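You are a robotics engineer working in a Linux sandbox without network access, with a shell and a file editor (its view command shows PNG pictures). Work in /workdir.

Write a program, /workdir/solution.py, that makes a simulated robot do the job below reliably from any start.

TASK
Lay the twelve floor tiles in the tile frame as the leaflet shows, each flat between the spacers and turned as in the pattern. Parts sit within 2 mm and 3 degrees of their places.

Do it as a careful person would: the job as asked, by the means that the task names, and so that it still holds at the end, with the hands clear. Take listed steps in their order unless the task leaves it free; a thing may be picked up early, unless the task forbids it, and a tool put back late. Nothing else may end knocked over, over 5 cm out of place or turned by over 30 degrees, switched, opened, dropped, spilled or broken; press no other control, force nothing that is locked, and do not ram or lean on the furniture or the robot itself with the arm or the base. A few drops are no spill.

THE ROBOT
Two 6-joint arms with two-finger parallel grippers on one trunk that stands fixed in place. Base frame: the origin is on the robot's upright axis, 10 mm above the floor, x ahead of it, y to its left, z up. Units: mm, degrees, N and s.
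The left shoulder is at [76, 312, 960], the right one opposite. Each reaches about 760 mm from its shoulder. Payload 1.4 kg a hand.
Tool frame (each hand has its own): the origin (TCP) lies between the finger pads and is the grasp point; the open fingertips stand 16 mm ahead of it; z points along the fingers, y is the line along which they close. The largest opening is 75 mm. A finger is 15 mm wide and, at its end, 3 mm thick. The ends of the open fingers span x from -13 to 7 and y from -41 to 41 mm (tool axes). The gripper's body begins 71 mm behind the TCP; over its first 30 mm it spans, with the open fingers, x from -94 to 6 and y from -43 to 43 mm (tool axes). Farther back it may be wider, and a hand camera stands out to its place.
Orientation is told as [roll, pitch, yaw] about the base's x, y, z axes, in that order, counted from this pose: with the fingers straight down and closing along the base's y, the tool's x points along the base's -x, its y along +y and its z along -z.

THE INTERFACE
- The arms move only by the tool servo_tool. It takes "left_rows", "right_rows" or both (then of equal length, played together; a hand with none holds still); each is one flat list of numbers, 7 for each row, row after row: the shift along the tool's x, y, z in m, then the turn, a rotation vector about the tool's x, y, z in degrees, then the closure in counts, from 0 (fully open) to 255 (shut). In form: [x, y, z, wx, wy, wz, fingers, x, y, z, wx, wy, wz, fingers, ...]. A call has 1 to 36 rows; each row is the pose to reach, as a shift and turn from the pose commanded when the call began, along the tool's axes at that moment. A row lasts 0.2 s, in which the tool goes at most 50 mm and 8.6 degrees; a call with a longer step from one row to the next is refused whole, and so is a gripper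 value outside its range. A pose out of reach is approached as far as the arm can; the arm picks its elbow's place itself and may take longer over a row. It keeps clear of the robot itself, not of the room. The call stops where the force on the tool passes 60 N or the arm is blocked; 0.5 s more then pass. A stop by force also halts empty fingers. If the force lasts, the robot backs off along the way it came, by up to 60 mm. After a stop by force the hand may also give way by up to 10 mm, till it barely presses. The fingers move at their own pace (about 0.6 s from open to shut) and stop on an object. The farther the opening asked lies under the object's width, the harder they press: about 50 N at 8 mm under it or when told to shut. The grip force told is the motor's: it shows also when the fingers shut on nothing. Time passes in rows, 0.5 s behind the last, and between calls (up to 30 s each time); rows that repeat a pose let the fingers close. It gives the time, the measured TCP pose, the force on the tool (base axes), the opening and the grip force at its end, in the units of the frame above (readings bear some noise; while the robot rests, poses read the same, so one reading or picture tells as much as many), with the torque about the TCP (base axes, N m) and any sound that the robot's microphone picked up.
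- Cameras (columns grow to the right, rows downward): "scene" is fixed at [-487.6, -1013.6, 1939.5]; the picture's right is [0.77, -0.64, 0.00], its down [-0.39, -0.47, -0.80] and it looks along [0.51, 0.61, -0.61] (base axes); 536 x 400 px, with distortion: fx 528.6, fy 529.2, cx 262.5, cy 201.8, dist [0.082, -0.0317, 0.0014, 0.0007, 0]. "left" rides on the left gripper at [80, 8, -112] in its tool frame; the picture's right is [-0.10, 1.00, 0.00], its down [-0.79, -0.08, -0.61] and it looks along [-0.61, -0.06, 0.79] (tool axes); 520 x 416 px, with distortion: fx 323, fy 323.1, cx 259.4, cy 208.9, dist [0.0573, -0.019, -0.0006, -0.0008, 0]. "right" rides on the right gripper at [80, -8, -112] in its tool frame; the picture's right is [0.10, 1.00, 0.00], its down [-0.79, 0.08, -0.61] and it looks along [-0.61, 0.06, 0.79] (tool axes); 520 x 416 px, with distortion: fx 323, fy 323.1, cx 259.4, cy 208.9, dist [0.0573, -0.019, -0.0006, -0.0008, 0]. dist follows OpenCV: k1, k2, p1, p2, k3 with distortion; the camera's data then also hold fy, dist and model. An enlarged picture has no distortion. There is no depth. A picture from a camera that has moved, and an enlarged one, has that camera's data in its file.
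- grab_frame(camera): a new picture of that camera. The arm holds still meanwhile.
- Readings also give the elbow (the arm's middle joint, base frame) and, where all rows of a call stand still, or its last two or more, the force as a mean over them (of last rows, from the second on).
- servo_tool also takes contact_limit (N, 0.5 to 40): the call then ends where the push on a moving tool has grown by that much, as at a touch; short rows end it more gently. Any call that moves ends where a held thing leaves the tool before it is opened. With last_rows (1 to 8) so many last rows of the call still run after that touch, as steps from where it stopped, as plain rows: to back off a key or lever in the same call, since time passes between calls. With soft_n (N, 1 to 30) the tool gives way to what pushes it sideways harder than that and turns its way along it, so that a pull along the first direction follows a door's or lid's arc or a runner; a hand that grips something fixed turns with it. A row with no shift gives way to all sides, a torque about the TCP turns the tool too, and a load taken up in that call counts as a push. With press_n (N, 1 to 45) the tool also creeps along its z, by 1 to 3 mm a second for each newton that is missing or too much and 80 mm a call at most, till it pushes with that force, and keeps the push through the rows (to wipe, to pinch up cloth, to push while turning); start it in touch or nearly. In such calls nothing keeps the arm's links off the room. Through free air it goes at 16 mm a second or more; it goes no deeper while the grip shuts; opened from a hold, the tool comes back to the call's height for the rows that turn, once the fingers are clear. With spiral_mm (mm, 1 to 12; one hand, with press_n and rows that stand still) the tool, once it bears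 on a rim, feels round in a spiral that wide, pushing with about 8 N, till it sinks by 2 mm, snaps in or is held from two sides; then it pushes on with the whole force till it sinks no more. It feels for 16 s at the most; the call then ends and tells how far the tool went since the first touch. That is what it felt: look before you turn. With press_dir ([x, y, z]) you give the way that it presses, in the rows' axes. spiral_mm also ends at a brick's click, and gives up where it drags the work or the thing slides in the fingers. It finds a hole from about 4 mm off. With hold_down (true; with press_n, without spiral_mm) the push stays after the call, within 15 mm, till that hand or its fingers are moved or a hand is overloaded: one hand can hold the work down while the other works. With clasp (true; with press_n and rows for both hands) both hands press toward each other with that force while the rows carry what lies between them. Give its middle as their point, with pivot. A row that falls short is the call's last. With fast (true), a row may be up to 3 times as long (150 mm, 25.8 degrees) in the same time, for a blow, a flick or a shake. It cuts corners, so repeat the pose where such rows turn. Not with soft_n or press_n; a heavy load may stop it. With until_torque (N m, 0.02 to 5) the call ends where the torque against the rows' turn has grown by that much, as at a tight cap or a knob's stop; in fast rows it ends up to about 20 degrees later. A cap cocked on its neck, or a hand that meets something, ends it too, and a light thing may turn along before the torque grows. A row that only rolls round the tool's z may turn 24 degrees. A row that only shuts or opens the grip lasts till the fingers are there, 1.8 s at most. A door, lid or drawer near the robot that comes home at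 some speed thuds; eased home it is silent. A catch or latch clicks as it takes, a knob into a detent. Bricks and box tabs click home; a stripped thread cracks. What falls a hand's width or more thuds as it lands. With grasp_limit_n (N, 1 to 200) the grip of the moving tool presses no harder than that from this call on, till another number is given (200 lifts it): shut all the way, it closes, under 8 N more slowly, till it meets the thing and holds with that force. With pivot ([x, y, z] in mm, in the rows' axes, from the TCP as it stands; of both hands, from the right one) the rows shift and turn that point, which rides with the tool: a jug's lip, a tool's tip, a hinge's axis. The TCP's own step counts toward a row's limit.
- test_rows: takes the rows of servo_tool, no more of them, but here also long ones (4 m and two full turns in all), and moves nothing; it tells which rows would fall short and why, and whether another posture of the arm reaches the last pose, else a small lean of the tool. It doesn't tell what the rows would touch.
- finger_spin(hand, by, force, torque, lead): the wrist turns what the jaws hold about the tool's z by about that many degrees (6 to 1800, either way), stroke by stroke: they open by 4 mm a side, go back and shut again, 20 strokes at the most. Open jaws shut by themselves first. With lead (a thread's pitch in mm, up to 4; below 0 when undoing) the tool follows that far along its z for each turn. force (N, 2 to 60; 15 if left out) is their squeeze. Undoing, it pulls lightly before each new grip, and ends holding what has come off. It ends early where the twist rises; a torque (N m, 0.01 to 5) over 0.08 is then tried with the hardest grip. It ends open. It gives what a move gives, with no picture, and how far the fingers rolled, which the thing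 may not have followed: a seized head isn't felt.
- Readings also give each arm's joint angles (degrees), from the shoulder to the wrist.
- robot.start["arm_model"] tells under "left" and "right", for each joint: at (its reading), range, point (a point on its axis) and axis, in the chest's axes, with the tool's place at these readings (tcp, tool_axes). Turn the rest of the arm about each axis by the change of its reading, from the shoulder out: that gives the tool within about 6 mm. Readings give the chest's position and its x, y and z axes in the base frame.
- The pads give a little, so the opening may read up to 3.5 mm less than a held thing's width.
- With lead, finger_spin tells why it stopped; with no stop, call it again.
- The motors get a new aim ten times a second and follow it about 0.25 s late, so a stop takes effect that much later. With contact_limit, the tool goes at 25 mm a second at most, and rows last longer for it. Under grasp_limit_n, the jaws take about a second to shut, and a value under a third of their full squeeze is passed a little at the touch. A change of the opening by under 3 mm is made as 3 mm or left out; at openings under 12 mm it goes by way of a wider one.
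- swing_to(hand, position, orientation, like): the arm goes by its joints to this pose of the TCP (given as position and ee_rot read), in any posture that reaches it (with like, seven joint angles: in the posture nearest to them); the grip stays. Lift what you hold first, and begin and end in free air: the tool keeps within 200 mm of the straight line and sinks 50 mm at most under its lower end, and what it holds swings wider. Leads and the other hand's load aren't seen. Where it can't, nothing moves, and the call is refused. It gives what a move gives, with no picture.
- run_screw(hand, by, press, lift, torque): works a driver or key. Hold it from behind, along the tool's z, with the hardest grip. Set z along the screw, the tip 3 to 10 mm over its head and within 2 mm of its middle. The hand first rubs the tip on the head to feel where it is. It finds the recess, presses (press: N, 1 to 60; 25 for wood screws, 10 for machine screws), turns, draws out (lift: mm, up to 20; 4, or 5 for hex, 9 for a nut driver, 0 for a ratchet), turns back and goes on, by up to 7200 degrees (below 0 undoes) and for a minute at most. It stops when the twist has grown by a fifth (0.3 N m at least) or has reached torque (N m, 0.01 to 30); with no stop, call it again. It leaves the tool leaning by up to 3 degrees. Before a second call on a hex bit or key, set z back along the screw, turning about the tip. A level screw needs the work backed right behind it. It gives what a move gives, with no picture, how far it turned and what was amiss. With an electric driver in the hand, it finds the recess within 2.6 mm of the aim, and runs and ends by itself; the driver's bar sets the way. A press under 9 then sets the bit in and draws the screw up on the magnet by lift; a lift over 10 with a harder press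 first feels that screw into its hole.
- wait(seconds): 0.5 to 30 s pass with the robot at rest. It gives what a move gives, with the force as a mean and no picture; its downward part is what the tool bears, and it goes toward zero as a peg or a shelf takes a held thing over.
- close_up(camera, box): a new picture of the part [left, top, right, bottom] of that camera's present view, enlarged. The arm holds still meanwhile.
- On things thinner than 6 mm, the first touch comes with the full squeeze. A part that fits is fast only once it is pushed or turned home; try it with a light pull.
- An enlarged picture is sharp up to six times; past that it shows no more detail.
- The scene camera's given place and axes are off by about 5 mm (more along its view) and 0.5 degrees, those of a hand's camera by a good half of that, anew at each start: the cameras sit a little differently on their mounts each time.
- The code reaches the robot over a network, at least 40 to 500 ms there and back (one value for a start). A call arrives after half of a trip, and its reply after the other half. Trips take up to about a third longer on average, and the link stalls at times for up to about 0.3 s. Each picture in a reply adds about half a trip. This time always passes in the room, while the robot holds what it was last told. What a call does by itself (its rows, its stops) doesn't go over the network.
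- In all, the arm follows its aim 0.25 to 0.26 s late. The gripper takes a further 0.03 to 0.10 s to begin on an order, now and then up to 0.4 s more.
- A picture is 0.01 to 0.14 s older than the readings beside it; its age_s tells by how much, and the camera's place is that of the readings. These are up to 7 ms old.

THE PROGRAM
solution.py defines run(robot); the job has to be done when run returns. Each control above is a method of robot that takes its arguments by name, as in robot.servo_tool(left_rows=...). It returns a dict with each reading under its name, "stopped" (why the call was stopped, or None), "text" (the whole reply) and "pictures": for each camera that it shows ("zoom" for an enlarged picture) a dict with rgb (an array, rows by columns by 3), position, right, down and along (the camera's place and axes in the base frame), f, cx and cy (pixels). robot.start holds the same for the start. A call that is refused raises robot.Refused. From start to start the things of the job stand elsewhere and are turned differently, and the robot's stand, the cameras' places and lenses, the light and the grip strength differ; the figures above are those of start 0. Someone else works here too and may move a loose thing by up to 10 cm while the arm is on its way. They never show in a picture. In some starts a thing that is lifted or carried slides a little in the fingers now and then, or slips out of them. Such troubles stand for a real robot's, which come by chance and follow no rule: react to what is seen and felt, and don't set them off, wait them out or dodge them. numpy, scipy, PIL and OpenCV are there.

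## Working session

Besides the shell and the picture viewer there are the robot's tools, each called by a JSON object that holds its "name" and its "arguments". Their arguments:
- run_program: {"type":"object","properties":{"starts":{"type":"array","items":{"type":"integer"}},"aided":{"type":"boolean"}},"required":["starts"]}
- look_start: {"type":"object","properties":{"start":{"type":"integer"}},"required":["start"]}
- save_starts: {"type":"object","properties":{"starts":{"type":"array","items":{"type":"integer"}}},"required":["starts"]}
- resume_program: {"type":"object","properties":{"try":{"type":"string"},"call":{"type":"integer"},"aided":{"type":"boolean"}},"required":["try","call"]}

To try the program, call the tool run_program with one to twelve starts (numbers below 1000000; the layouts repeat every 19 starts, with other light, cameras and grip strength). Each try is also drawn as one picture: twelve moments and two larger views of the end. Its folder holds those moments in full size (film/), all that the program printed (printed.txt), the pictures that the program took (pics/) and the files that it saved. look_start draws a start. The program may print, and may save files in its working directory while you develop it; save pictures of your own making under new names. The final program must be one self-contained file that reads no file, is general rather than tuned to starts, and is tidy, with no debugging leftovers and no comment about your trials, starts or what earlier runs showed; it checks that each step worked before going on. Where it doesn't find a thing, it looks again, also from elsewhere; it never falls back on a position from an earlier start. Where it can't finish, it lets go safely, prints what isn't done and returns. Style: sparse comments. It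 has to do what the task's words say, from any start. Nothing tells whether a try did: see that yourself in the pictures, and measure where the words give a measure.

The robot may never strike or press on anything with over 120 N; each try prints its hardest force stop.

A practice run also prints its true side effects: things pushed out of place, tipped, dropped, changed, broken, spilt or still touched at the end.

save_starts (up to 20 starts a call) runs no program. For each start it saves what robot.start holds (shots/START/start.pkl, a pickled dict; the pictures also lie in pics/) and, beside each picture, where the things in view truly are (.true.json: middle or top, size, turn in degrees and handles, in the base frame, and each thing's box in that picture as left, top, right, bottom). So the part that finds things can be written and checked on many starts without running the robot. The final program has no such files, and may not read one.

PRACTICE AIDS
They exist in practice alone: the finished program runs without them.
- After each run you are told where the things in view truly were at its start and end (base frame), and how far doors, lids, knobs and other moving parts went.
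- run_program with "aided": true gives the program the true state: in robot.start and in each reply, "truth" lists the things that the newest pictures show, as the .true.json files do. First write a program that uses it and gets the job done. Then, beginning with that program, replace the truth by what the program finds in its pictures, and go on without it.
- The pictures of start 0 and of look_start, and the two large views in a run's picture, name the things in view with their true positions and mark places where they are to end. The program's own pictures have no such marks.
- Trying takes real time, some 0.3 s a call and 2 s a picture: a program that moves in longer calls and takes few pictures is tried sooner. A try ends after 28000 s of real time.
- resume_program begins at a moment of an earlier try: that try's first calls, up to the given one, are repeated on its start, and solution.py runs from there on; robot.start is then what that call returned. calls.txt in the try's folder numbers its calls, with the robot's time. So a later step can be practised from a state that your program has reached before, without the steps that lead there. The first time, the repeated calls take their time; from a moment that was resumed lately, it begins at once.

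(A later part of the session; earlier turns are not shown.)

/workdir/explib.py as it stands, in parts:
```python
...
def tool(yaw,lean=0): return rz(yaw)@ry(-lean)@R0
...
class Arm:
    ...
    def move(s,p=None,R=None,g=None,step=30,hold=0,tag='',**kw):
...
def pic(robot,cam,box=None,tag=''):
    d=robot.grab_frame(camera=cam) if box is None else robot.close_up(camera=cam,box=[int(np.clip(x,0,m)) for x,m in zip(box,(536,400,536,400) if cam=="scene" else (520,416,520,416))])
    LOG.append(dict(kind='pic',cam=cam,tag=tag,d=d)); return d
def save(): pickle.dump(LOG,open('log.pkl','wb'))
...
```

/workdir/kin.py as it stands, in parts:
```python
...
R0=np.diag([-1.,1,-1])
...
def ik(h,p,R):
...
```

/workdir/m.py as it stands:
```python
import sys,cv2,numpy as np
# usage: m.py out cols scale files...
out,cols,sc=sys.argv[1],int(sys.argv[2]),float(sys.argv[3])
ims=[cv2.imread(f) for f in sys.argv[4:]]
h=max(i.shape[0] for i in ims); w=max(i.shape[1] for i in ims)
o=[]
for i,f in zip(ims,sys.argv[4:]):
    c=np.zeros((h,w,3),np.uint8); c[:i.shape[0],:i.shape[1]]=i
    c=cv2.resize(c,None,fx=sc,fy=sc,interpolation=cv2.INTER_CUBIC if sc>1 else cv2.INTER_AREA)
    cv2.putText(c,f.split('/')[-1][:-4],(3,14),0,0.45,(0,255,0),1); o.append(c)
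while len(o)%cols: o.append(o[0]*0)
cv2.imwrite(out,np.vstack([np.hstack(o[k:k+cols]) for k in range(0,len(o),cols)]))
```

View /workdir/v/a.png

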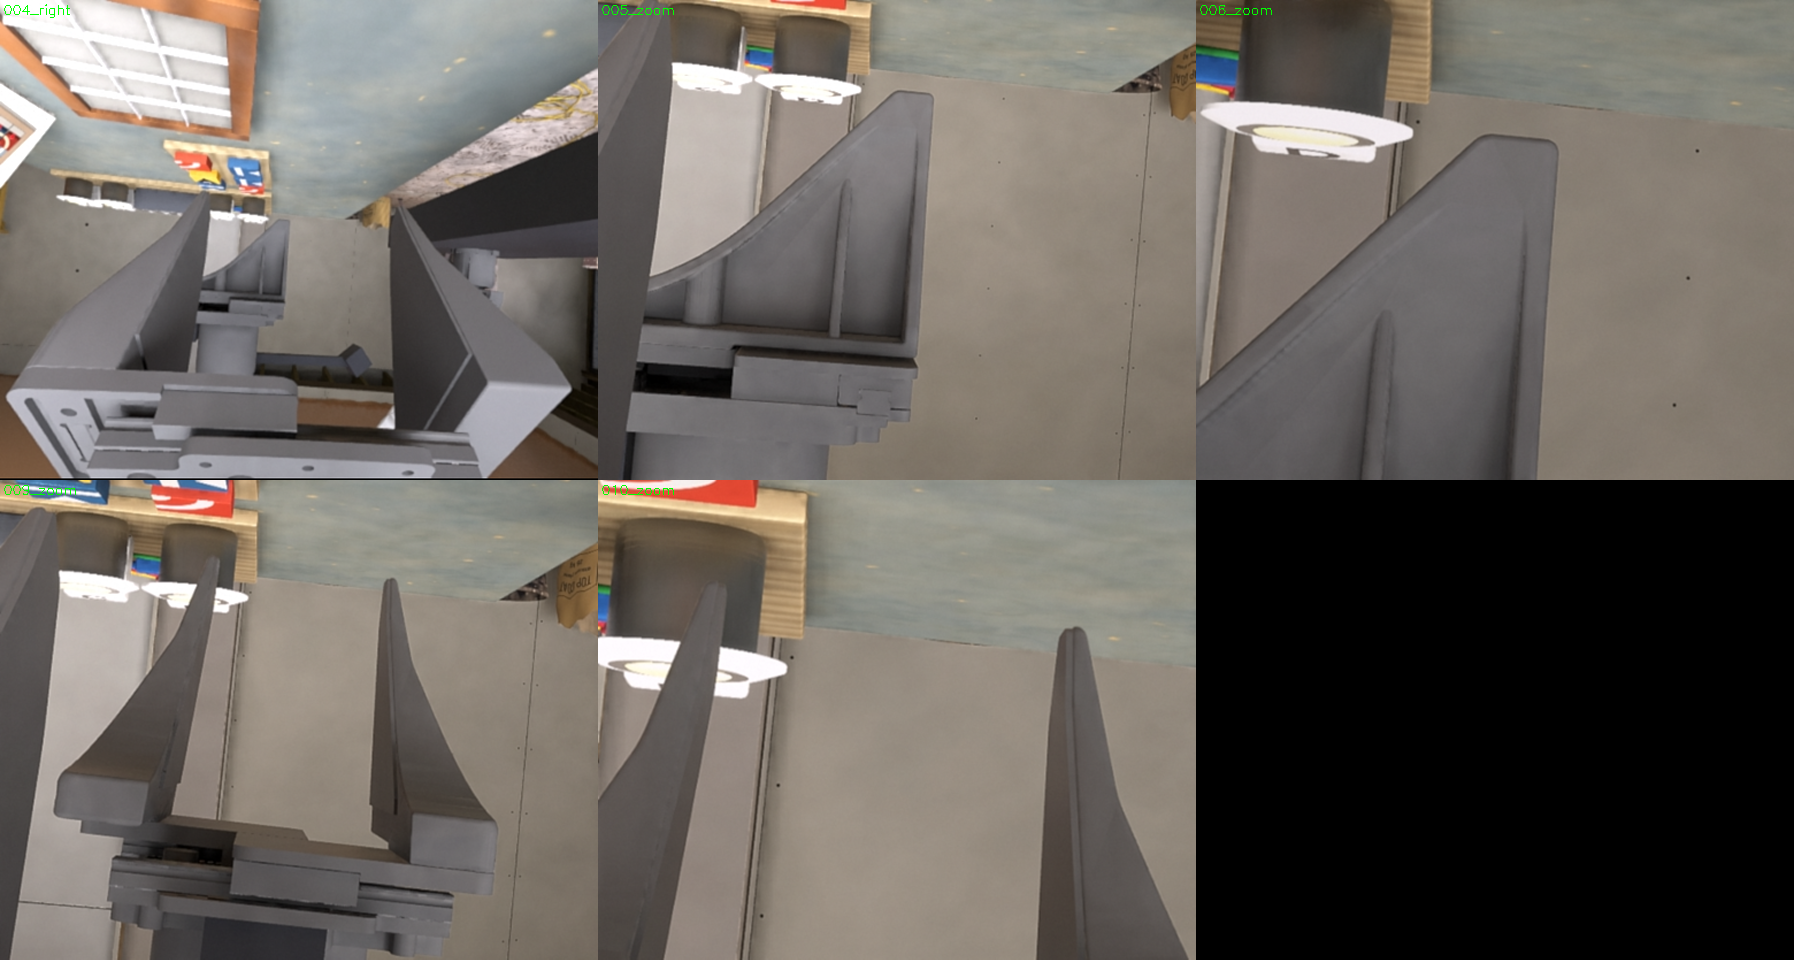

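```bash
cd /workdir; cat >> kin.py <<'E'
def q6(h,p,R):
    k=ik(h,p,R); return np.array([k['az'],k['sh'],193.8-k['inner'],k['wr']-13.75,k['side'],k['roll']])
E
cat > an1.py <<'E'
import pickle,sys
from kin import *
np.set_printoptions(precision=2,suppress=True,linewidth=200,floatmode='fixed')
for e in pickle.load(open(sys.argv[1],'rb')):
    if e['kind']!='move': continue
    h=e['h']; d=e['d']; R=Rot.from_euler('xyz',d[h+'_ee_rot'],degrees=True).as_matrix()@R0
    qc=q6(h,e['cp'],e['cR']); qr=q6(h,np.array(d[h+'_position']),R)
    print(f"{e['tag']:5s}",h[0],qc,qr,qr-qc)
E
python3 an1.py runs/005_start8/log.pkl;  python3 an1.py runs/004_start8/log.pkl
```

```text
      l [-31.15  36.85  78.61  64.59   0.00  31.15] [-31.05  36.18  79.33  63.38  -0.60  29.94] [ 0.10 -0.67  0.72 -1.21 -0.60 -1.20]
      r [  9.04  13.24 114.82  41.38  49.16  76.10] [  8.58  12.42 116.09  42.39  47.55  74.28] [-0.46 -0.83  1.27  1.01 -1.61 -1.83]
      l [-39.52  34.43  82.53  63.08   0.00 -50.48] [-39.17  36.18  81.72  63.80  -0.41 -47.92] [ 0.35  1.75 -0.82  0.72 -0.41  2.56]
      r [  0.00   3.04 108.35  68.66   0.00   0.00] [  0.46   1.91 109.71  67.37   1.23   1.84] [ 0.46 -1.13  1.36 -1.28  1.23  1.84]
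      l [-26.86  51.96  62.85  56.30   4.50  26.50] [-27.24  50.51  64.21  56.90   3.70  24.16] [-0.38 -1.45  1.36  0.60 -0.80 -2.34]
x+1   l [-26.80  52.21  62.39  56.51   4.49  26.45] [-27.26  50.97  63.42  56.82   4.04  26.12] [-0.46 -1.24  1.04  0.31 -0.46 -0.33]
x+1   l [-26.75  52.47  61.92  56.72   4.48  26.40] [-27.23  51.15  63.02  56.81   4.03  26.07] [-0.48 -1.31  1.10  0.10 -0.45 -0.33]
x+1   l [-26.70  52.72  61.45  56.93   4.47  26.35] [-27.26  51.30  62.81  56.80   4.08  26.10] [-0.56 -1.42  1.36 -0.13 -0.40 -0.25]
x+1   l [-26.65  52.98  60.97  57.14   4.47  26.30] [-27.27  51.62  62.30  56.98   4.08  26.11] [-0.62 -1.35  1.33 -0.16 -0.39 -0.19]
x+1   l [-26.59  53.24  60.49  57.36   4.46  26.24] [-27.09  51.83  61.87  56.84   4.03  26.10] [-0.49 -1.40  1.38 -0.52 -0.42 -0.15]
x+1   l [-26.54  53.50  60.01  57.58   4.45  26.19] [-26.97  52.24  61.04  56.96   4.07  26.06] [-0.43 -1.26  1.03 -0.62 -0.38 -0.14]
x+1   l [-26.49  53.77  59.51  57.80   4.44  26.14] [-26.97  52.49  60.53  57.22   4.07  26.06] [-0.48 -1.28  1.01 -0.59 -0.37 -0.08]
x+1   l [-26.44  54.03  59.02  58.03   4.43  26.09] [-26.86  52.89  60.08  57.48   4.08  26.07] [-0.43 -1.14  1.06 -0.55 -0.36 -0.02]
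x+1   l [-26.39  54.30  58.52  58.26   4.43  26.04] [-26.72  52.89  59.97  57.46   4.02  26.01] [-0.33 -1.41  1.45 -0.80 -0.40 -0.03]
x+1   l [-26.33  54.58  58.01  58.49   4.42  25.99] [-26.73  53.14  59.47  57.71   4.02  26.02] [-0.40 -1.44  1.46 -0.77 -0.39  0.04]
x+1   l [-26.28  54.85  57.49  58.72   4.41  25.94] [-26.74  53.56  58.69  58.07   4.03  26.03] [-0.46 -1.30  1.20 -0.65 -0.38  0.10]
x+1   l [-26.23  55.13  56.97  58.96   4.40  25.89] [-26.65  53.80  58.22  58.21   4.07  26.03] [-0.41 -1.33  1.25 -0.75 -0.33  0.14]
x-1   l [-26.28  54.85  57.49  58.72   4.41  25.94] [-26.63  53.87  58.07  58.38   4.02  26.02] [-0.34 -0.98  0.57 -0.34 -0.39  0.08]
x-1   l [-26.33  54.58  58.01  58.49   4.42  25.99] [-26.64  53.85  58.08  58.39   4.03  26.03] [-0.31 -0.72  0.07 -0.10 -0.39  0.05]
x-1   l [-26.39  54.30  58.52  58.26   4.43  26.04] [-26.66  53.74  58.29  58.20   4.07  26.04] [-0.27 -0.57 -0.22 -0.05 -0.35  0.00]
x-1   l [-26.44  54.03  59.02  58.03   4.43  26.09] [-26.66  53.73  58.28  58.22   4.07  26.04] [-0.22 -0.30 -0.74  0.19 -0.36 -0.05]
x-1   l [-26.49  53.77  59.51  57.80   4.44  26.14] [-26.63  53.67  58.48  58.17   4.02  26.02] [-0.14 -0.09 -1.04  0.36 -0.42 -0.12]
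x-1   l [-26.54  53.50  60.01  57.58   4.45  26.19] [-26.62  53.75  58.75  58.27   4.03  26.05] [-0.08  0.25 -1.25  0.69 -0.42 -0.14]
x-1   l [-26.59  53.24  60.49  57.36   4.46  26.24] [-26.69  53.65  59.47  58.01   4.07  26.04] [-0.09  0.41 -1.02  0.65 -0.39 -0.20]
x-1   l [-26.65  52.98  60.97  57.14   4.47  26.30] [-26.71  53.62  59.96  57.86   4.03  26.09] [-0.06  0.64 -1.01  0.71 -0.44 -0.21]
x-1   l [-26.70  52.72  61.45  56.93   4.47  26.35] [-26.73  53.69  60.31  57.78   4.07  26.04] [-0.03  0.97 -1.13  0.85 -0.41 -0.31]
x-1   l [-26.75  52.47  61.92  56.72   4.48  26.40] [-26.71  53.61  60.65  57.61   4.02  26.02] [ 0.04  1.15 -1.27  0.90 -0.46 -0.38]
x-1   l [-26.80  52.21  62.39  56.51   4.49  26.45] [-26.72  53.72  61.14  57.47   4.02  26.06] [ 0.09  1.50 -1.25  0.96 -0.47 -0.39]
x-1   l [-26.86  51.96  62.85  56.30   4.50  26.50] [-26.78  53.61  61.82  57.11   4.02  26.04] [ 0.07  1.65 -1.03  0.81 -0.48 -0.46]
x-1   l [-26.91  51.71  63.31  56.10   4.51  26.56] [-26.79  53.59  61.98  56.98   4.02  26.05] [ 0.12  1.88 -1.33  0.88 -0.48 -0.51]
x-1   l [-26.96  51.46  63.76  55.89   4.52  26.61] [-26.91  53.55  62.70  56.66   4.07  26.09] [ 0.06  2.09 -1.06  0.77 -0.44 -0.52]
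x-1   l [-27.02  51.22  64.21  55.69   4.52  26.66] [-26.92  53.48  62.70  56.59   4.03  26.09] [ 0.10  2.27 -1.51  0.90 -0.50 -0.57]
x-1   l [-27.07  50.98  64.66  55.50   4.53  26.72] [-26.94  53.05  63.46  56.32   4.13  26.22] [ 0.13  2.07 -1.19  0.82 -0.40 -0.50]
y+1   l [-26.97  50.85  64.89  55.38   4.52  26.61] [-26.89  52.85  63.90  56.16   4.08  26.17] [ 0.08  2.00 -0.99  0.78 -0.43 -0.44]
y+1   l [-26.86  50.72  65.12  55.27   4.50  26.51] [-26.83  52.37  64.75  55.80   4.09  26.21] [ 0.03  1.65 -0.37  0.53 -0.41 -0.30]
y+1   l [-26.75  50.60  65.35  55.16   4.48  26.40] [-26.74  52.40  64.67  55.71   4.03  26.12] [ 0.01  1.80 -0.68  0.56 -0.45 -0.29]
y+1   l [-26.65  50.47  65.58  55.04   4.47  26.30] [-26.71  52.45  64.58  55.75   4.03  26.08] [-0.06  1.97 -1.00  0.71 -0.44 -0.22]
y+1   l [-26.54  50.35  65.80  54.93   4.45  26.19] [-26.69  52.37  64.71  55.71   4.04  26.16] [-0.15  2.02 -1.10  0.78 -0.41 -0.03]
y+1   l [-26.43  50.23  66.03  54.82   4.43  26.09] [-26.63  52.14  65.02  55.61   4.03  26.10] [-0.19  1.92 -1.00  0.79 -0.40  0.02]
y+1   l [-26.33  50.11  66.25  54.72   4.42  25.98] [-26.61  51.85  65.52  55.54   4.07  26.09] [-0.28  1.74 -0.73  0.82 -0.34  0.11]
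y+1   l [-26.22  49.98  66.47  54.61   4.40  25.87] [-26.59  51.69  65.93  55.16   4.02  26.06] [-0.37  1.71 -0.54  0.55 -0.38  0.18]
y+1   l [-26.11  49.86  66.69  54.50   4.38  25.77] [-26.58  51.49  66.23  54.97   4.07  26.05] [-0.47  1.62 -0.46  0.46 -0.32  0.28]
y+1   l [-26.01  49.75  66.90  54.39   4.37  25.66] [-26.46  51.44  66.10  55.05   4.11  26.02] [-0.45  1.69 -0.80  0.65 -0.26  0.36]
y+1   l [-25.90  49.63  67.12  54.29   4.35  25.56] [-26.26  51.36  66.23  55.00   4.10  25.92] [-0.36  1.73 -0.89  0.71 -0.25  0.37]
y+1   l [-25.79  49.51  67.33  54.19   4.33  25.45] [-26.20  51.21  66.63  54.83   4.03  25.77] [-0.41  1.70 -0.71  0.64 -0.30  0.32]
y-1   l [-25.90  49.63  67.12  54.29   4.35  25.56] [-26.19  51.28  66.50  54.89   4.03  25.76] [-0.29  1.65 -0.62  0.60 -0.32  0.20]
y-1   l [-26.01  49.75  66.90  54.39   4.37  25.66] [-26.20  51.30  66.49  54.88   4.03  25.77] [-0.19  1.55 -0.42  0.49 -0.33  0.11]
y-1   l [-26.11  49.86  66.69  54.50   4.38  25.77] [-26.21  51.29  66.51  54.87   4.03  25.78] [-0.10  1.42 -0.18  0.37 -0.35  0.02]
y-1   l [-26.22  49.98  66.47  54.61   4.40  25.87] [-26.22  51.30  66.48  54.88   4.04  25.79] [-0.00  1.31  0.02  0.27 -0.37 -0.08]
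y-1   l [-26.33  50.11  66.25  54.72   4.42  25.98] [-26.38  51.23  66.61  54.83   4.04  25.85] [-0.05  1.13  0.36  0.11 -0.37 -0.13]
y-1   l [-26.43  50.23  66.03  54.82   4.43  26.09] [-26.39  51.24  66.59  54.84   4.04  25.86] [ 0.05  1.02  0.56  0.02 -0.39 -0.23]
y-1   l [-26.54  50.35  65.80  54.93   4.45  26.19] [-26.44  51.33  66.43  54.91   4.05  25.90] [ 0.10  0.98  0.63 -0.02 -0.40 -0.29]
y-1   l [-26.65  50.47  65.58  55.04   4.47  26.30] [-26.47  51.33  66.43  54.91   4.04  25.84] [ 0.18  0.86  0.85 -0.13 -0.43 -0.46]
y-1   l [-26.75  50.60  65.35  55.16   4.48  26.40] [-26.53  51.40  66.18  55.00   4.09  25.89] [ 0.22  0.80  0.84 -0.15 -0.39 -0.51]
y-1   l [-26.86  50.72  65.12  55.27   4.50  26.51] [-26.55  51.26  66.44  54.76   4.05  25.91] [ 0.31  0.53  1.32 -0.51 -0.45 -0.60]
y-1   l [-26.97  50.85  64.89  55.38   4.52  26.61] [-26.55  51.26  66.44  54.76   4.06  26.00] [ 0.42  0.41  1.55 -0.62 -0.45 -0.61]
y-1   l [-27.07  50.98  64.66  55.50   4.53  26.72] [-26.58  51.29  66.25  54.92   4.08  26.14] [ 0.49  0.32  1.60 -0.57 -0.45 -0.58]
y-1   l [-27.18  51.10  64.42  55.61   4.55  26.82] [-26.76  51.25  65.71  54.85   4.10  26.26] [ 0.42  0.15  1.29 -0.76 -0.45 -0.56]
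y-1   l [-27.28  51.23  64.18  55.73   4.57  26.93] [-26.83  51.36  65.28  55.18   4.11  26.33] [ 0.45  0.13  1.09 -0.55 -0.46 -0.59]
y-1   l [-27.39  51.36  63.95  55.84   4.58  27.03] [-26.90  51.34  65.28  55.19   4.12  26.40] [ 0.49 -0.02  1.33 -0.65 -0.46 -0.63]
y-1   l [-27.49  51.49  63.71  55.96   4.60  27.13] [-27.01  51.35  64.64  55.39   4.14  26.48] [ 0.48 -0.15  0.93 -0.57 -0.46 -0.65]
z-2   l [-27.49  51.61  63.96  55.59   4.60  27.13] [-27.12  51.35  64.54  55.50   4.15  26.58] [ 0.38 -0.25  0.57 -0.10 -0.45 -0.55]
z-2   l [-27.49  51.72  64.21  55.23   4.60  27.13] [-27.13  51.37  64.52  55.49   4.15  26.59] [ 0.37 -0.35  0.31  0.26 -0.45 -0.54]
z-2   l [-27.49  51.84  64.45  54.86   4.60  27.13] [-27.13  51.37  64.52  55.49   4.15  26.59] [ 0.37 -0.47  0.07  0.63 -0.45 -0.54]
z-2   l [-27.49  51.97  64.69  54.50   4.60  27.13] [-27.15  51.37  64.57  55.22   4.16  26.60] [ 0.34 -0.60 -0.12  0.72 -0.44 -0.53]
z-2   l [-27.49  52.09  64.93  54.14   4.60  27.13] [-27.13  51.28  64.73  54.79   4.11  26.56] [ 0.36 -0.81 -0.20  0.65 -0.49 -0.58]
z-2   l [-27.49  52.22  65.16  53.78   4.60  27.13] [-27.14  51.33  64.64  54.52   4.17  26.63] [ 0.36 -0.89 -0.52  0.74 -0.43 -0.50]
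z-2   l [-27.49  52.35  65.38  53.43   4.60  27.13] [-27.15  51.35  64.63  54.16   4.13  26.61] [ 0.34 -1.00 -0.75  0.73 -0.47 -0.52]
z-2   l [-27.49  52.49  65.60  53.07   4.60  27.13] [-27.20  51.33  64.77  53.82   4.14  26.64] [ 0.30 -1.16 -0.83  0.74 -0.46 -0.49]
z+2   l [-27.49  52.35  65.38  53.43   4.60  27.13] [-27.20  51.33  64.76  53.73   4.18  26.64] [ 0.29 -1.02 -0.62  0.31 -0.42 -0.49]
z+2   l [-27.49  52.22  65.16  53.78   4.60  27.13] [-27.20  51.33  64.75  53.75   4.18  26.64] [ 0.29 -0.89 -0.41 -0.03 -0.42 -0.49]
z+2   l [-27.49  52.09  64.93  54.14   4.60  27.13] [-27.17  51.36  64.69  53.87   4.13  26.62] [ 0.32 -0.74 -0.23 -0.28 -0.46 -0.51]
z+2   l [-27.49  51.97  64.69  54.50   4.60  27.13] [-27.15  51.38  64.69  54.06   4.13  26.61] [ 0.34 -0.58 -0.00 -0.44 -0.47 -0.52]
z+2   l [-27.49  51.84  64.45  54.86   4.60  27.13] [-27.19  51.49  64.48  54.52   4.18  26.68] [ 0.30 -0.35  0.03 -0.34 -0.42 -0.45]
z+2   l [-27.49  51.72  64.21  55.23   4.60  27.13] [-27.17  51.40  64.60  54.93   4.16  26.61] [ 0.32 -0.32  0.39 -0.29 -0.44 -0.53]
z+2   l [-27.49  51.61  63.96  55.59   4.60  27.13] [-27.17  51.33  64.70  54.90   4.16  26.61] [ 0.32 -0.27  0.74 -0.69 -0.44 -0.53]
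z+2   l [-27.49  51.49  63.71  55.96   4.60  27.13] [-27.17  51.43  64.55  55.41   4.16  26.64] [ 0.32 -0.06  0.84 -0.56 -0.44 -0.49]
hold  l [-27.49  51.49  63.71  55.96   4.60  27.13] [-27.16  51.39  64.63  55.46   4.11  26.64] [ 0.33 -0.10  0.92 -0.50 -0.48 -0.50]
hold  l [-27.49  51.49  63.71  55.96   4.60  27.13] [-27.16  51.39  64.63  55.46   4.11  26.64] [ 0.33 -0.10  0.92 -0.50 -0.48 -0.50]
hold  l [-27.49  51.49  63.71  55.96   4.60  27.13] [-27.16  51.39  64.63  55.46   4.11  26.64] [ 0.33 -0.10  0.92 -0.50 -0.48 -0.50]
      l [ 24.19   6.63 104.27  69.66   0.56 -23.89] [ 24.12   6.59 104.32  69.62   0.65 -23.82] [-0.07 -0.05  0.05 -0.05  0.09  0.07]
      l [-27.51  37.94  72.22  69.90   0.00  27.51] [-27.14  36.48  74.07  68.42  -0.59  26.34] [ 0.38 -1.45  1.86 -1.47 -0.59 -1.18]
      l [-31.73  55.52  57.22  67.32   0.00  31.73] [-31.47  54.69  58.42  67.52  -0.59  31.27] [ 0.26 -0.83  1.21  0.20 -0.59 -0.46]
      l [-30.92  63.51  48.83  67.71   0.00  25.92] [-31.14  62.14  50.44  67.60  -0.63  27.05] [-0.23 -1.37  1.62 -0.11 -0.63  1.13]
      l [-30.92  63.51  48.83  67.71   0.00  25.92] [-31.12  62.78  48.67  67.98  -0.59  26.22] [-0.20 -0.73 -0.16  0.27 -0.59  0.30]
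      l [-28.79  33.64  79.17  67.24   0.00  28.79] [-28.84  35.16  78.24  66.37  -0.53  27.84] [-0.06  1.52 -0.94 -0.87 -0.53 -0.94]
      r [  9.74  12.61 109.20  52.66  29.52  78.78] [  9.50  11.43 110.30  53.85  28.35  76.80] [-0.24 -1.18  1.10  1.19 -1.17 -1.98]
```

```bash
cd /workdir; cat > e1.py <<'E'
import time
def run(robot):
  try:
    L=Arm(robot,'left'); Rr=Arm(robot,'right')
    FULL=[0,0,520,416]; MID=[110,70,410,310]
    t=time.time()
    for p,y,l in (([400,400,900],0,0),([446,398,800],0,0),([446,470,800],0,0),([528,413,800],0,5),([528,330,800],0,5),([480,400,820],90,0),([480,400,820],-80,0)):
        L.move(p,tool(y,l),hold=3); pic(robot,'left',FULL,'tile'); pic(robot,'left',MID,'tile')
    L.move([440,300,880],tool(-30,0))
    for p,y,l in (([400,100,900],0,0),([440,44,830],0,0),([466,70,790],-5,0),([466,120,790],-95,0),([500,120,800],-135,0),([430,70,820],60,0),([519,70,790],-5,15),([560,70,790],-5,30),([560,20,790],-5,35),([560,20,790],-50,35),([480,70,790],-5,10)):
        L.move(p,tool(y,l),hold=3); pic(robot,'left',FULL,'frame'); pic(robot,'left',MID,'frame')
    for dp in ([8,0,0],[-8,0,0],[-8,0,0],[8,0,0],[0,10,0],[0,-10,0],[0,-10,0],[0,10,0],[0,0,20],[0,0,-20]):
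        L.move(L.cp+dp,hold=2); pic(robot,'left',[60,40,460,360],'small')
    L.move([350,350,950],tool(0,0))
    Rr.move([400,-100,900],tool(0,0))
    for p,y,l in (([400,-50,900],0,0),([440,20,830],0,0),([466,-30,790],-5,0),([466,-30,790],85,0),([519,20,790],-5,25),([560,-30,790],-5,30)):
        Rr.move(p,tool(y,l),hold=3); pic(robot,'right',FULL,'frame'); pic(robot,'right',MID,'frame')
    print(time.time()-t)
  finally: save()
E
cat explib.py e1.py > solution.py
```

```text
(no output)
```

{"name": "run_program", "arguments": {"starts": [8]}}

```text
start 8: the program ran to its end; ended at 107 s after 95 calls; force stops 0; side effects: none; picture: runs/006_start8/film.png
truly, at the start (base frame, mm): tile frame middle [519.0, 44.0, 747.0], turned -95.0 degrees; red corner tile middle [522.0, -182.0, 756.0], turned 3.0 degrees; blue border tile middle [446.0, 398.0, 756.0], turned -89.0 degrees; blue border tile middle [529.0, -264.0, 756.0], turned -173.0 degrees; red corner tile middle [445.0, 480.0, 756.0], turned 0.0 degrees; blue border tile middle [447.0, 316.0, 756.0], turned -88.0 degrees; yellow centre tile middle [535.0, -345.0, 756.0], turned 3.0 degrees; yellow centre tile middle [528.0, 413.0, 756.0], turned 91.0 degrees; blue border tile middle [441.0, -188.0, 756.0], turned 97.0 degrees; red corner tile middle [454.0, -352.0, 756.0], turned -86.0 degrees; blue border tile middle [527.0, 481.0, 756.0], turned -178.0 degrees; blue border tile middle [447.0, -270.0, 756.0], turned 3.0 degrees; red corner tile middle [529.0, 317.0, 756.0], turned 1.0 degrees; first tile board middle [487.0, 399.0, 742.0], turned -89.0 degrees; second tile board middle [488.0, -267.0, 742.0], turned -85.0 degrees
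truly, at the end (base frame, mm): tile frame middle [519.0, 44.0, 747.0], turned -95.0 degrees; red corner tile middle [522.0, -182.0, 756.0], turned 3.0 degrees; blue border tile middle [446.0, 398.0, 756.0], turned -89.0 degrees; blue border tile middle [529.0, -264.0, 756.0], turned -173.0 degrees; red corner tile middle [445.0, 480.0, 756.0], turned 0.0 degrees; blue border tile middle [447.0, 316.0, 756.0], turned -88.0 degrees; yellow centre tile middle [535.0, -345.0, 756.0], turned 3.0 degrees; yellow centre tile middle [528.0, 413.0, 756.0], turned 91.0 degrees; blue border tile middle [441.0, -188.0, 756.0], turned 97.0 degrees; red corner tile middle [454.0, -352.0, 756.0], turned -86.0 degrees; blue border tile middle [527.0, 481.0, 756.0], turned -178.0 degrees; blue border tile middle [447.0, -270.0, 756.0], turned 3.0 degrees; red corner tile middle [529.0, 317.0, 756.0], turned 1.0 degrees; second tile board middle [488.0, -267.0, 742.0], turned -85.0 degrees; tile leaflet middle [797.0, 20.0, 869.0], turned -88.0 degrees; first tile board middle [487.0, 399.0, 742.0], turned -89.0 degrees
     l t=55.2 cmd [560.  20. 790.] err [-96.2  70.6   6.2] rot [  26.74    7.17 -137.43] F [-6.4  3.4  0.4] w 75.0 0.0 
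         l t=57.2 cmd [560.  20. 790.] err [-96.6  70.3   7. ] rot [ 23.72  -2.91 -93.34] F [-8.2  3.9  1.4] w 75.0 0.0 
         l t=61.0 cmd [480.  70. 790.] err [27.1 84.3 19.9] rot [ 21.42  -0.62 -95.6 ] F [ 3.3 -2.5 -1.5] w 75.0 0.0 
         l t=63.3 cmd [488.  70. 790.] err [18.2 82.5 19.8] rot [ 21.46  -0.62 -95.1 ] F [-3.2  2.2 -1.3] w 75.0 0.0 
         l t=65.2 cmd [480.  70. 790.] err [27.3 86.4 19.9] rot [ 21.43  -0.52 -94.61] F [ 2.5 -1.6 -1.9] w 75.0 0.2 
         l t=67.1 cmd [472.  70. 790.] err [38.9 93.3 23.8] rot [ 21.79  -0.8  -94.47] F [ 6.9 -3.7 -1.5] w 75.0 0.1 
         l t=69.0 cmd [480.  70. 790.] err [30.1 90.5 23.5] rot [ 21.8   -0.86 -94.76] F [-0.3  0.2 -0.9] w 75.0 0.0 
         l t=70.9 cmd [480.  80. 790.] err [43.9 76.1 37.2] rot [ 22.73  -3.01 -94.11] F [-7.   2.3  0. ] w 75.0 0.0 
         l t=72.8 cmd [480.  70. 790.] err [35.  88.5 28.5] rot [ 22.15  -1.7  -94.57] F [ 4.6 -2.2 -1. ] w 75.0 0.1 
         l t=74.7 cmd [480.  60. 790.] err [ 24.1 103.1  18.8] rot [ 21.66  -0.65 -94.69] F [ 6.4 -2.6 -1. ] w 75.0 0.1 
         l t=76.6 cmd [480.  70. 790.] err [33.7 89.6 27.6] rot [ 22.31  -2.08 -94.32] F [-4.8  2.2 -1.3] w 75.0 0.1 
         l t=78.5 cmd [480.  70. 810.] err [24.9 89.2 13.5] rot [ 21.47  -0.4  -94.82] F [-0.3  2.  -2.8] w 75.0 0.0 
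         l t=80.4 cmd [480.  70. 790.] err [31.6 88.7 33.7] rot [ 22.18  -1.88 -94.25] F [-1.7  1.  -0.3] w 75.0 0.1 
         l t=82.7 cmd [350. 350. 950.] err [ 258.  -178.   -23.6] rot [ 19.23 -10.75 -97.81] F [-5.5  2.2 -0.2] w 75.0 0.1 
         r t=86.5 cmd [ 400. -100.  900.] err [-1.2 -0.9  3.9] rot [ 0.91 -0.69  1.01] F [-5.9 -3.1 -1.7] w 75.0 0.0 
         r t=88.4 cmd [400. -50. 900.] err [-0.8 -2.8  5.7] rot [ 0.5 -0.2  0.5] F [-8.  -5.7 -1.9] w 75.0 0.1 
         r t=90.9 cmd [440.  20. 830.] err [-1.5 -9.2 16. ] rot [ 1.2  -1.1   0.31] F [-6.1 -5.8  0. ] w 75.0 0.0 
         r t=93.9 cmd [466. -30. 790.] err [-10.  -10.3  -1.4] rot [-0.58  1.36 -0.29] F [10.3  6.2 -0.5] w 75.0 0.2 
         r t=98.7 cmd [466. -30. 790.] err [ -6.7 -13.7  -1.7] rot [-0.76  1.48 -0.91] F [ 9.4  6.4 -0.8] w 75.0 0.1 
         r t=102.6 cmd [519.  20. 790.] err [-23.  -20.1  -3.9] rot [-4.25  6.36 19.13] F [ 6.9  5.8 -1.2] w 75.0 0.0 
         r t=105.5 cmd [560. -30. 790.] err [-9.3 -7.6  4.3] rot [-3.95  5.62 17.3 ] F [-6.3 -4.1 -0.6] w 75.0 0.0 
95.26634979248047
```

```bash
cd /workdir; head -20 runs/006_start8/printed.txt; python3 - <<'E'
import pickle
L=pickle.load(open('runs/006_start8/log.pkl','rb'))
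for i,e in enumerate(L):
    if e['kind']=='move':
        t=e['d']['text'].split('\n'); print(i,e['cp'],e['d'][e['h']+'_joint angles'],[x for x in t if not x.startswith(('left_','right_','chest','time_s'))])
print([k for k in L[0]['d']])
E
```

```text
         l t=2.3 cmd [400. 400. 900.] err [-4.3  2.3  1.7] rot [ 0.2  0.4 -0. ] F [-5.1 -0.6 -1. ] w 75.0 0.0 
         l t=5.5 cmd [446. 398. 800.] err [-4.4  3.4  4.5] rot [ 0.2  0.3 -0.1] F [-6.9  0.2  1.1] w 75.0 0.1 
         l t=8.5 cmd [446. 470. 800.] err [-0.3 -1.3  3.7] rot [ 0.7 -0.6  0.3] F [-7.9 -3.9  0.9] w 75.0 0.0 
         l t=11.7 cmd [528. 413. 800.] err [-0.8  3.1  7.9] rot [ 0.79 -0.7  -0.23] F [-12.5  -3.1  -0.4] w 75.0 0.1 
         l t=14.6 cmd [528. 330. 800.] err [-2.8 -0.1 -9.8] rot [-0.29  1.6  -0.42] F [11.3  1.8 -1. ] w 75.0 0.0 
         l t=19.4 cmd [480. 400. 820.] err [-2.2 -2.  -9.5] rot [-0.29  1.4  -0.6 ] F [ 8.4  2.2 -2.1] w 75.0 0.0 
         l t=26.2 cmd [480. 400. 820.] err [-3.7  2.2 -9.3] rot [-0.14  1.3   0.9 ] F [ 7.4  1.  -2.1] w 75.0 0.3 
         l t=29.4 cmd [440. 300. 880.] err [ -3.3   5.6 -15.4] rot [-0.2   1.41 -2.59] F [ 0.4  1.2 -2.9] w 75.0 0.1 
         l t=32.2 cmd [400. 100. 900.] err [-3.9 -0.1  3.4] rot [-0.7 -0.2 -0.4] F [-7.   3.  -0.9] w 75.0 0.1 
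         l t=35.4 cmd [440.  44. 830.] err [-0.4  1.7  4.6] rot [-0.8 -0.2 -0.1] F [-9.3  5.9 -1. ] w 75.0 0.1 
         l t=38.2 cmd [466.  70. 790.] err [-1.6 -0.5  8.4] rot [-0.39  0.13  0.4 ] F [-9.2  4.9  1.1] w 75.0 0.1 
         l t=42.9 cmd [466. 120. 790.] err [-3.9  3.1 -9.4] rot [0.43 1.57 0.8 ] F [ 3.9 -2.2 -1.3] w 75.0 0.1 
         l t=46.3 cmd [500. 120. 800.] err [ -4.3  -0.9 -14.2] rot [0.21 1.2  0.29] F [ 4.  -2.5 -1.6] w 75.0 0.0 
         l t=48.5 cmd [430.  70. 820.] err [ 60.4  47.3 -29.5] rot [  2.38  -0.27 156.07] F [ 6.2 -2.5 -0.7] w 75.0 0.0 
         l t=50.5 cmd [519.  70. 790.] err [-28.2  46.1  -0.3] rot [  17.13    6.34 -139.2 ] F [ 8.4 -4.3 -1.5] w 75.0 0.1 
         l t=53.2 cmd [560.  70. 790.] err [-96.2  20.7   6.2] rot [  20.52    5.47 -138.27] F [-7.4  4.6  0.6] w 75.0 0.0 
         l t=55.2 cmd [560.  20. 790.] err [-96.2  70.6   6.2] rot [  26.74    7.17 -137.43] F [-6.4  3.4  0.4] w 75.0 0.0 
         l t=57.2 cmd [560.  20. 790.] err [-96.6  70.3   7. ] rot [ 23.72  -2.91 -93.34] F [-8.2  3.9  1.4] w 75.0 0.0 
         l t=61.0 cmd [480.  70. 790.] err [27.1 84.3 19.9] rot [ 21.42  -0.62 -95.6 ] F [ 3.3 -2.5 -1.5] w 75.0 0.0 
         l t=63.3 cmd [488.  70. 790.] err [18.2 82.5 19.8] rot [ 21.46  -0.62 -95.1 ] F [-3.2  2.2 -1.3] w 75.0 0.0 
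0 [400. 400. 900.] [-14.9, 28.8, 0.0, 86.4, 65.1, 90.3, -15.0] ["left joints allow a turn about the tool's z of: [100.0, -140.0]"]
3 [446. 398. 800.] [-13.3, 45.2, 0.0, 82.3, 52.8, 90.3, -13.4] ["left joints allow a turn about the tool's z of: [100.0, -130.0]"]
6 [446. 470. 800.] [-21.3, 49.7, 0.0, 74.0, 55.4, 90.4, -21.0] ["left joints allow a turn about the tool's z of: [100.0, -140.0]"]
9 [528. 413. 800.] [-12.9, 60.9, 0.0, 51.4, 62.1, 89.5, -13.2] ["left joints allow a turn about the tool's z of: [100.0, -130.0]"]
12 [528. 330. 800.] [-3.5, 60.6, 0.0, 56.1, 59.8, 89.4, -3.9] ["left joints allow a turn about the tool's z of: [110.0, -120.0]"]
15 [480. 400. 820.] [-18.7, 46.7, 0.0, 78.1, 56.6, 90.2, 70.7] ["left joints allow a turn about the tool's z of: [200.0, -40.0]"]
18 [480. 400. 820.] [-7.9, 43.7, 0.0, 83.4, 54.1, 90.1, -87.0] ["left joints allow a turn about the tool's z of: [30.0, -210.0]"]
21 [440. 300. 880.] [2.4, 36.6, 0.0, 82.9, 62.0, 89.8, -30.2] ["left joints allow a turn about the tool's z of: [90.0, -150.0]"]
22 [400. 100. 900.] [27.6, 36.4, 0.0, 73.8, 69.2, 89.5, 27.2] ["left joints allow a turn about the tool's z of: [150.0, -90.0]"]
25 [440.  44. 830.] [30.8, 56.8, 0.0, 53.5, 69.0, 89.5, 30.7] ["left joints allow a turn about the tool's z of: [150.0, -80.0]"]
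28 [466.  70. 790.] [27.4, 63.5, 0.0, 49.3, 67.2, 89.6, 22.8] ["left joints allow a turn about the tool's z of: [140.0, -90.0]"]
31 [466. 120. 790.] [28.8, 52.9, 0.0, 73.9, 54.8, 89.6, -65.4] ["left joints allow a turn about the tool's z of: [50.0, -190.0]"]
34 [500. 120. 800.] [27.5, 52.2, 0.0, 73.8, 55.2, 89.7, -107.1] ["left joints allow a turn about the tool's z of: [10.0, -230.0]"]
37 [430.  70. 820.] [27.7, 49.8, 0.0, 77.0, 54.9, 89.7, -116.2] ['left hand out of reach, approached as far as the arm can: row 2 (row 2: joint 6 at its end (1 is at the shoulder); short by 1.0 mm and 5.0 degrees)', "left joints allow a turn about the tool's z of: [0.0, -240.0]"]
40 [519.  70. 790.] [27.8, 49.8, 0.0, 77.2, 54.6, 89.7, -117.1] ['left hand out of reach, approached as far as the arm can: row 1 (row 1: joint 6 at its end (1 is at the shoulder); short by 10.0 mm and 7.0 degrees)', "left joints allow a turn about the tool's z of: [0.0, -240.0]"]
43 [560.  70. 790.] [27.8, 50.6, 0.0, 73.1, 62.5, 77.9, -117.3] ["left joints allow a turn about the tool's z of: [0.0, -240.0]"]
46 [560.  20. 790.] [27.8, 50.6, 0.0, 73.1, 62.5, 77.8, -117.3] ['left hand out of reach, approached as far as the arm can: row 1 (row 1: joint 6 at its end (1 is at the shoulder); short by 26.0 mm and 3.0 degrees)', "left joints allow a turn about the tool's z of: [0.0, -240.0]"]
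49 [560.  20. 790.] [27.9, 50.6, 0.0, 72.9, 62.8, 77.9, -117.3] ['left hand out of reach, approached as far as the arm can: row 1 (row 1: joint 6 at its end (1 is at the shoulder); short by 1.0 mm and 7.0 degrees)', "left joints allow a turn about the tool's z of: [0.0, -240.0]"]
52 [480.  70. 790.] [25.9, 44.7, 0.0, 84.1, 41.0, 97.5, -77.3] ["left joints allow a turn about the tool's z of: [40.0, -200.0]"]
55 [488.  70. 790.] [26.2, 44.7, 0.0, 84.1, 41.0, 97.7, -76.5] ["left joints allow a turn about the tool's z of: [40.0, -200.0]"]
57 [480.  70. 790.] [25.7, 44.7, 0.0, 84.1, 41.0, 97.7, -76.6] ["left joints allow a turn about the tool's z of: [40.0, -200.0]"]
59 [472.  70. 790.] [24.8, 44.0, 0.0, 84.4, 40.9, 97.7, -77.5] ["left joints allow a turn about the tool's z of: [30.0, -200.0]"]
61 [480.  70. 790.] [25.1, 44.1, 0.0, 84.3, 40.9, 97.7, -77.4] ["left joints allow a turn about the tool's z of: [40.0, -200.0]"]
63 [480.  80. 790.] [24.9, 44.2, 0.0, 81.1, 41.8, 97.7, -77.5] ["left joints allow a turn about the tool's z of: [40.0, -200.0]"]
65 [480.  70. 790.] [25.1, 44.1, 0.0, 83.3, 41.1, 97.7, -77.4] ["left joints allow a turn about the tool's z of: [40.0, -200.0]"]
67 [480.  60. 790.] [25.2, 43.4, 0.0, 86.7, 39.4, 97.7, -77.2] ["left joints allow a turn about the tool's z of: [40.0, -200.0]"]
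69 [480.  70. 790.] [25.1, 43.5, 0.0, 84.6, 40.0, 97.7, -77.3] ["left joints allow a turn about the tool's z of: [40.0, -200.0]"]
71 [480.  70. 810.] [25.5, 42.7, 0.0, 84.2, 42.9, 97.7, -76.9] ["left joints allow a turn about the tool's z of: [40.0, -200.0]"]
73 [480.  70. 790.] [25.3, 42.8, 0.0, 84.2, 41.2, 97.7, -77.0] ["left joints allow a turn about the tool's z of: [40.0, -200.0]"]
75 [350. 350. 950.] [20.5, 65.5, 0.0, 19.8, 78.0, 100.1, -79.9] ["left hand out of reach, approached as far as the arm can: row 5 (row 5: the arm can't take that pose from this posture; short by 17.0 mm and 1.0 degrees)", "left joints allow a turn about the tool's z of: [0.0, 0.0]"]
76 [ 400. -100.  900.] [27.4, 36.4, 0.0, 73.7, 68.9, 89.5, 26.4] ["right joints allow a turn about the tool's z of: [90.0, -150.0]"]
77 [400. -50. 900.] [32.7, 43.6, 0.0, 61.3, 74.6, 89.7, 32.3] ["right joints allow a turn about the tool's z of: [80.0, -150.0]"]
80 [440.  20. 830.] [36.2, 70.2, 0.0, 25.0, 83.2, 89.6, 36.0] ['right hand out of reach, approached as far as the arm can: row 4 (row 4: the arm would meet the other arm; short by 15.0 mm and 0.0 degrees)', "right joints allow a turn about the tool's z of: [80.0, 0.0]"]
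83 [466. -30. 790.] [30.1, 67.8, 0.0, 43.2, 70.4, 89.8, 35.4] ["right joints allow a turn about the tool's z of: [80.0, -160.0]"]
86 [466. -30. 790.] [36.5, 65.8, 0.0, 47.2, 68.6, 89.8, -47.6] ["right joints allow a turn about the tool's z of: [170.0, -70.0]"]
89 [519.  20. 790.] [36.0, 63.3, 0.0, 52.0, 48.8, 100.0, 19.7] ['right hand out of reach, approached as far as the arm can: row 10 (row 10: the arm would meet the other arm; short by 2.0 mm and 3.0 degrees)', "right joints allow a turn about the tool's z of: [100.0, 0.0]"]
92 [560. -30. 790.] [30.0, 63.5, 0.0, 50.6, 43.5, 100.2, 14.7] ["right joints allow a turn about the tool's z of: [100.0, -130.0]"]
['stopped', 'text', 'time_s', 'left_position', 'left_ee_rot', 'left_force', 'left_mean force', 'left_moment', 'left_width', 'left_gripper_force', 'left_joint angles', 'left_elbow', 'right_position', 'right_ee_rot', 'right_force', 'right_mean force', 'right_moment', 'right_width', 'right_gripper_force', 'right_joint angles', 'right_elbow', "left joints allow a turn about the tool's z of", 'chest position', 'chest axes', 'pictures']
```

```bash
cd /workdir; ls runs/006_start8/pics/*zoom.png | head -30 | tr '\n' ' '; python3 m.py v/a.png 4 0.95 $(ls runs/006_start8/pics/*zoom.png | head -12); head -c 400 $(ls runs/006_start8/pics/*zoom.json | head -2)
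```

```text
runs/006_start8/pics/002_zoom.png runs/006_start8/pics/003_zoom.png runs/006_start8/pics/006_zoom.png runs/006_start8/pics/007_zoom.png runs/006_start8/pics/009_zoom.png runs/006_start8/pics/010_zoom.png runs/006_start8/pics/013_zoom.png runs/006_start8/pics/014_zoom.png runs/006_start8/pics/016_zoom.png runs/006_start8/pics/017_zoom.png runs/006_start8/pics/020_zoom.png runs/006_start8/pics/021_zoom.png runs/006_start8/pics/024_zoom.png runs/006_start8/pics/025_zoom.png runs/006_start8/pics/029_zoom.png runs/006_start8/pics/030_zoom.png runs/006_start8/pics/032_zoom.png runs/006_start8/pics/033_zoom.png runs/006_start8/pics/036_zoom.png runs/006_start8/pics/037_zoom.png runs/006_start8/pics/039_zoom.png runs/006_start8/pics/041_zoom.png runs/006_start8/pics/043_zoom.png runs/006_start8/pics/044_zoom.png runs/006_start8/pics/047_zoom.png runs/006_start8/pics/048_zoom.png runs/006_start8/pics/050_zoom.png runs/006_start8/pics/051_zoom.png runs/006_start8/pics/053_zoom.png runs/006_start8/pics/055_zoom.png ==> runs/006_start8/pics/002_zoom.json <==
{"position": [317.3, 410.4, 1013.9], "right": [0.0979, 0.9952, 0.0035], "down": [0.7902, -0.0799, 0.6076], "along": [0.605, -0.0567, -0.7942], "f": 330.5, "cx": 258.9, "cy": 209.2, "age_s": 0.089}
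==> runs/006_start8/pics/003_zoom.json <==
{"position": [317.3, 410.4, 1013.9], "right": [0.0979, 0.9952, 0.0035], "down": [0.7901, -0.0799, 0.6076], "along": [0.605, -0.0567, -0.7942], "f": 566.2, "cx": 258.6, "cy": 240.8, "age_s": 0.103}
```

View /workdir/v/a.png

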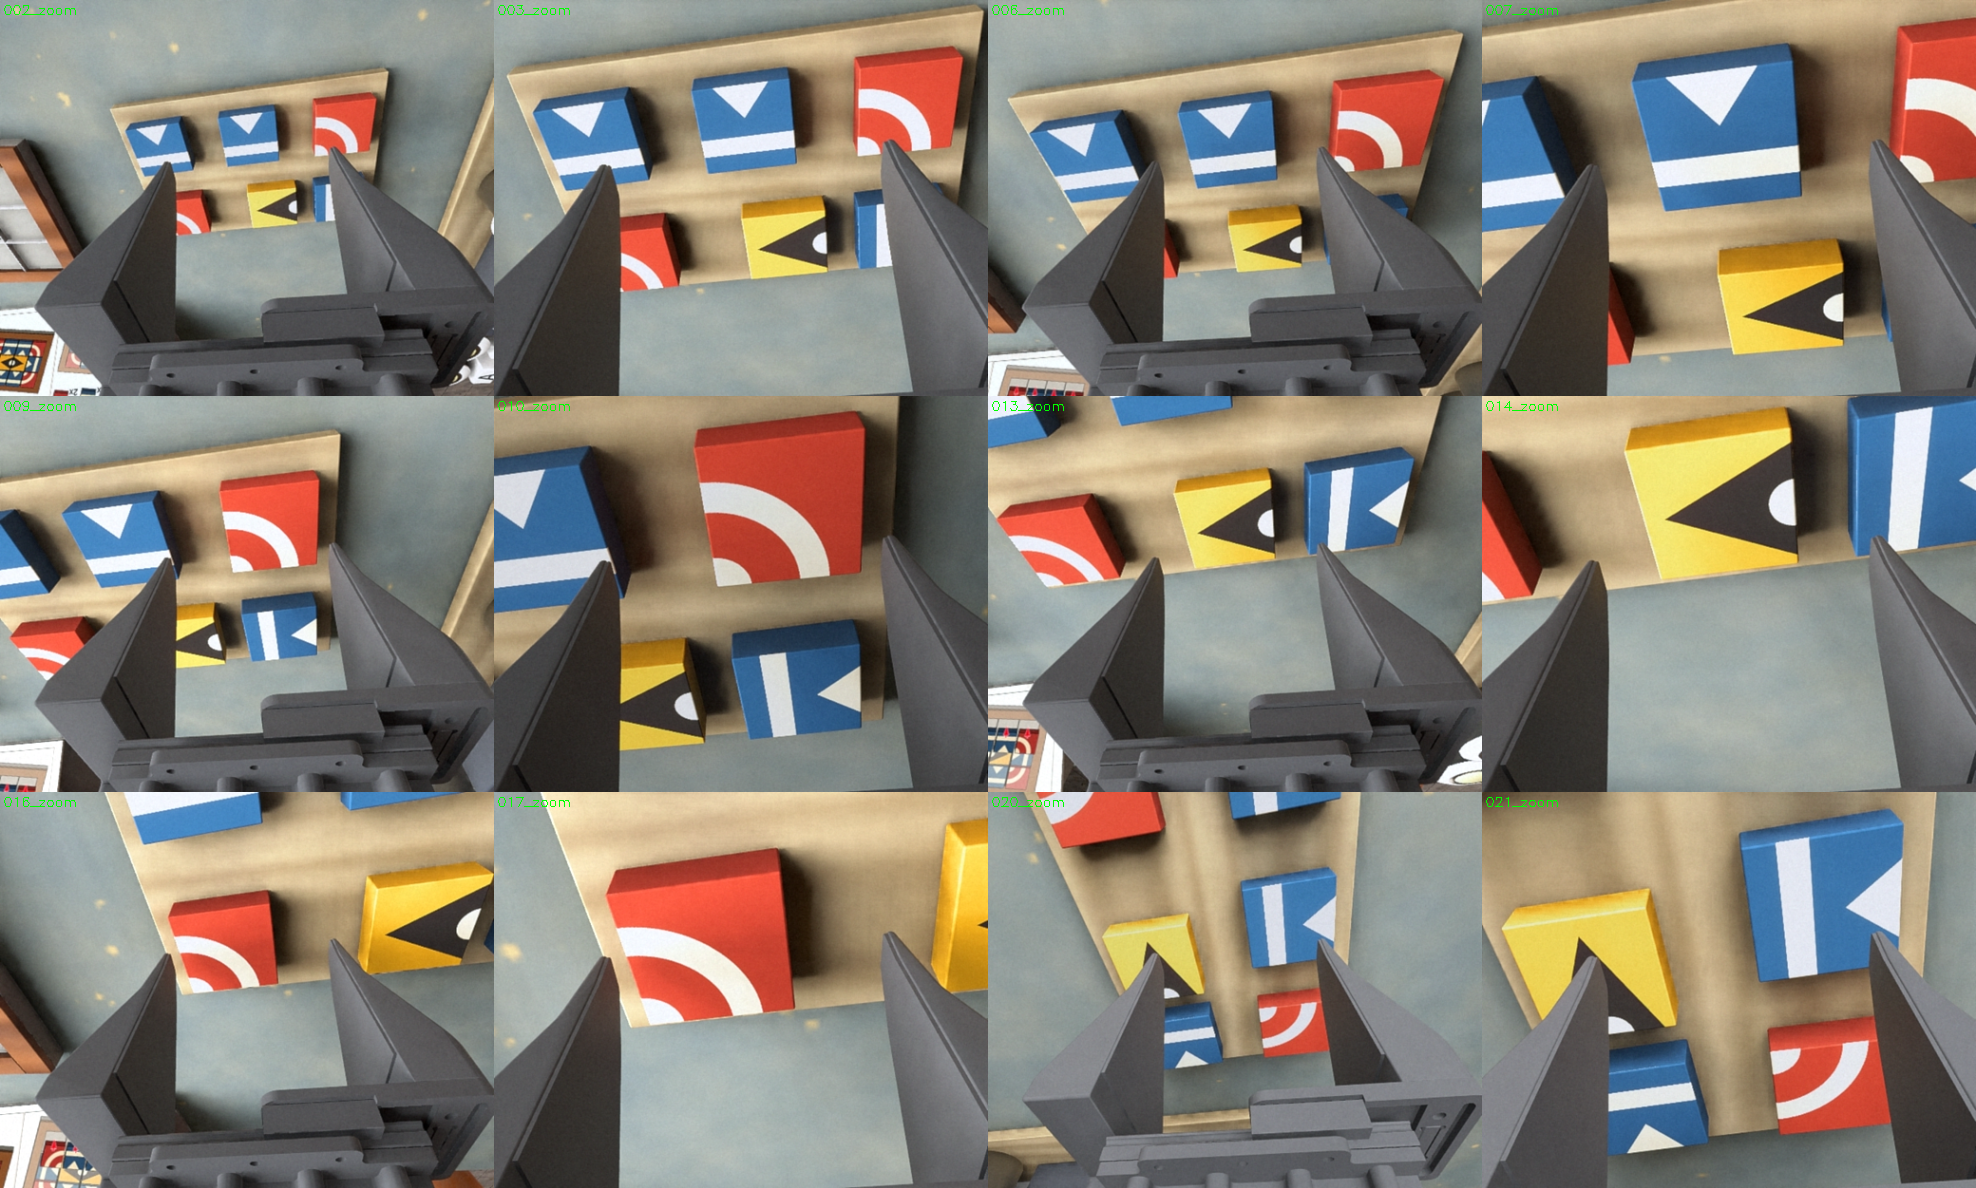

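```bash
cd /workdir; python3 - <<'E'
import cv2,numpy as np
a=cv2.imread('runs/006_start8/pics/007_zoom.png')[30:240,140:350]
b=cv2.imread('runs/006_start8/pics/010_zoom.png')[5:215,195:405]
c=cv2.imread('runs/006_start8/pics/014_zoom.png')[0:210,135:345]
cv2.imwrite('v/a.png',cv2.resize(np.hstack([a,b,c]),None,fx=3,fy=3,interpolation=cv2.INTER_CUBIC))
E
```

```text
(no output)
```

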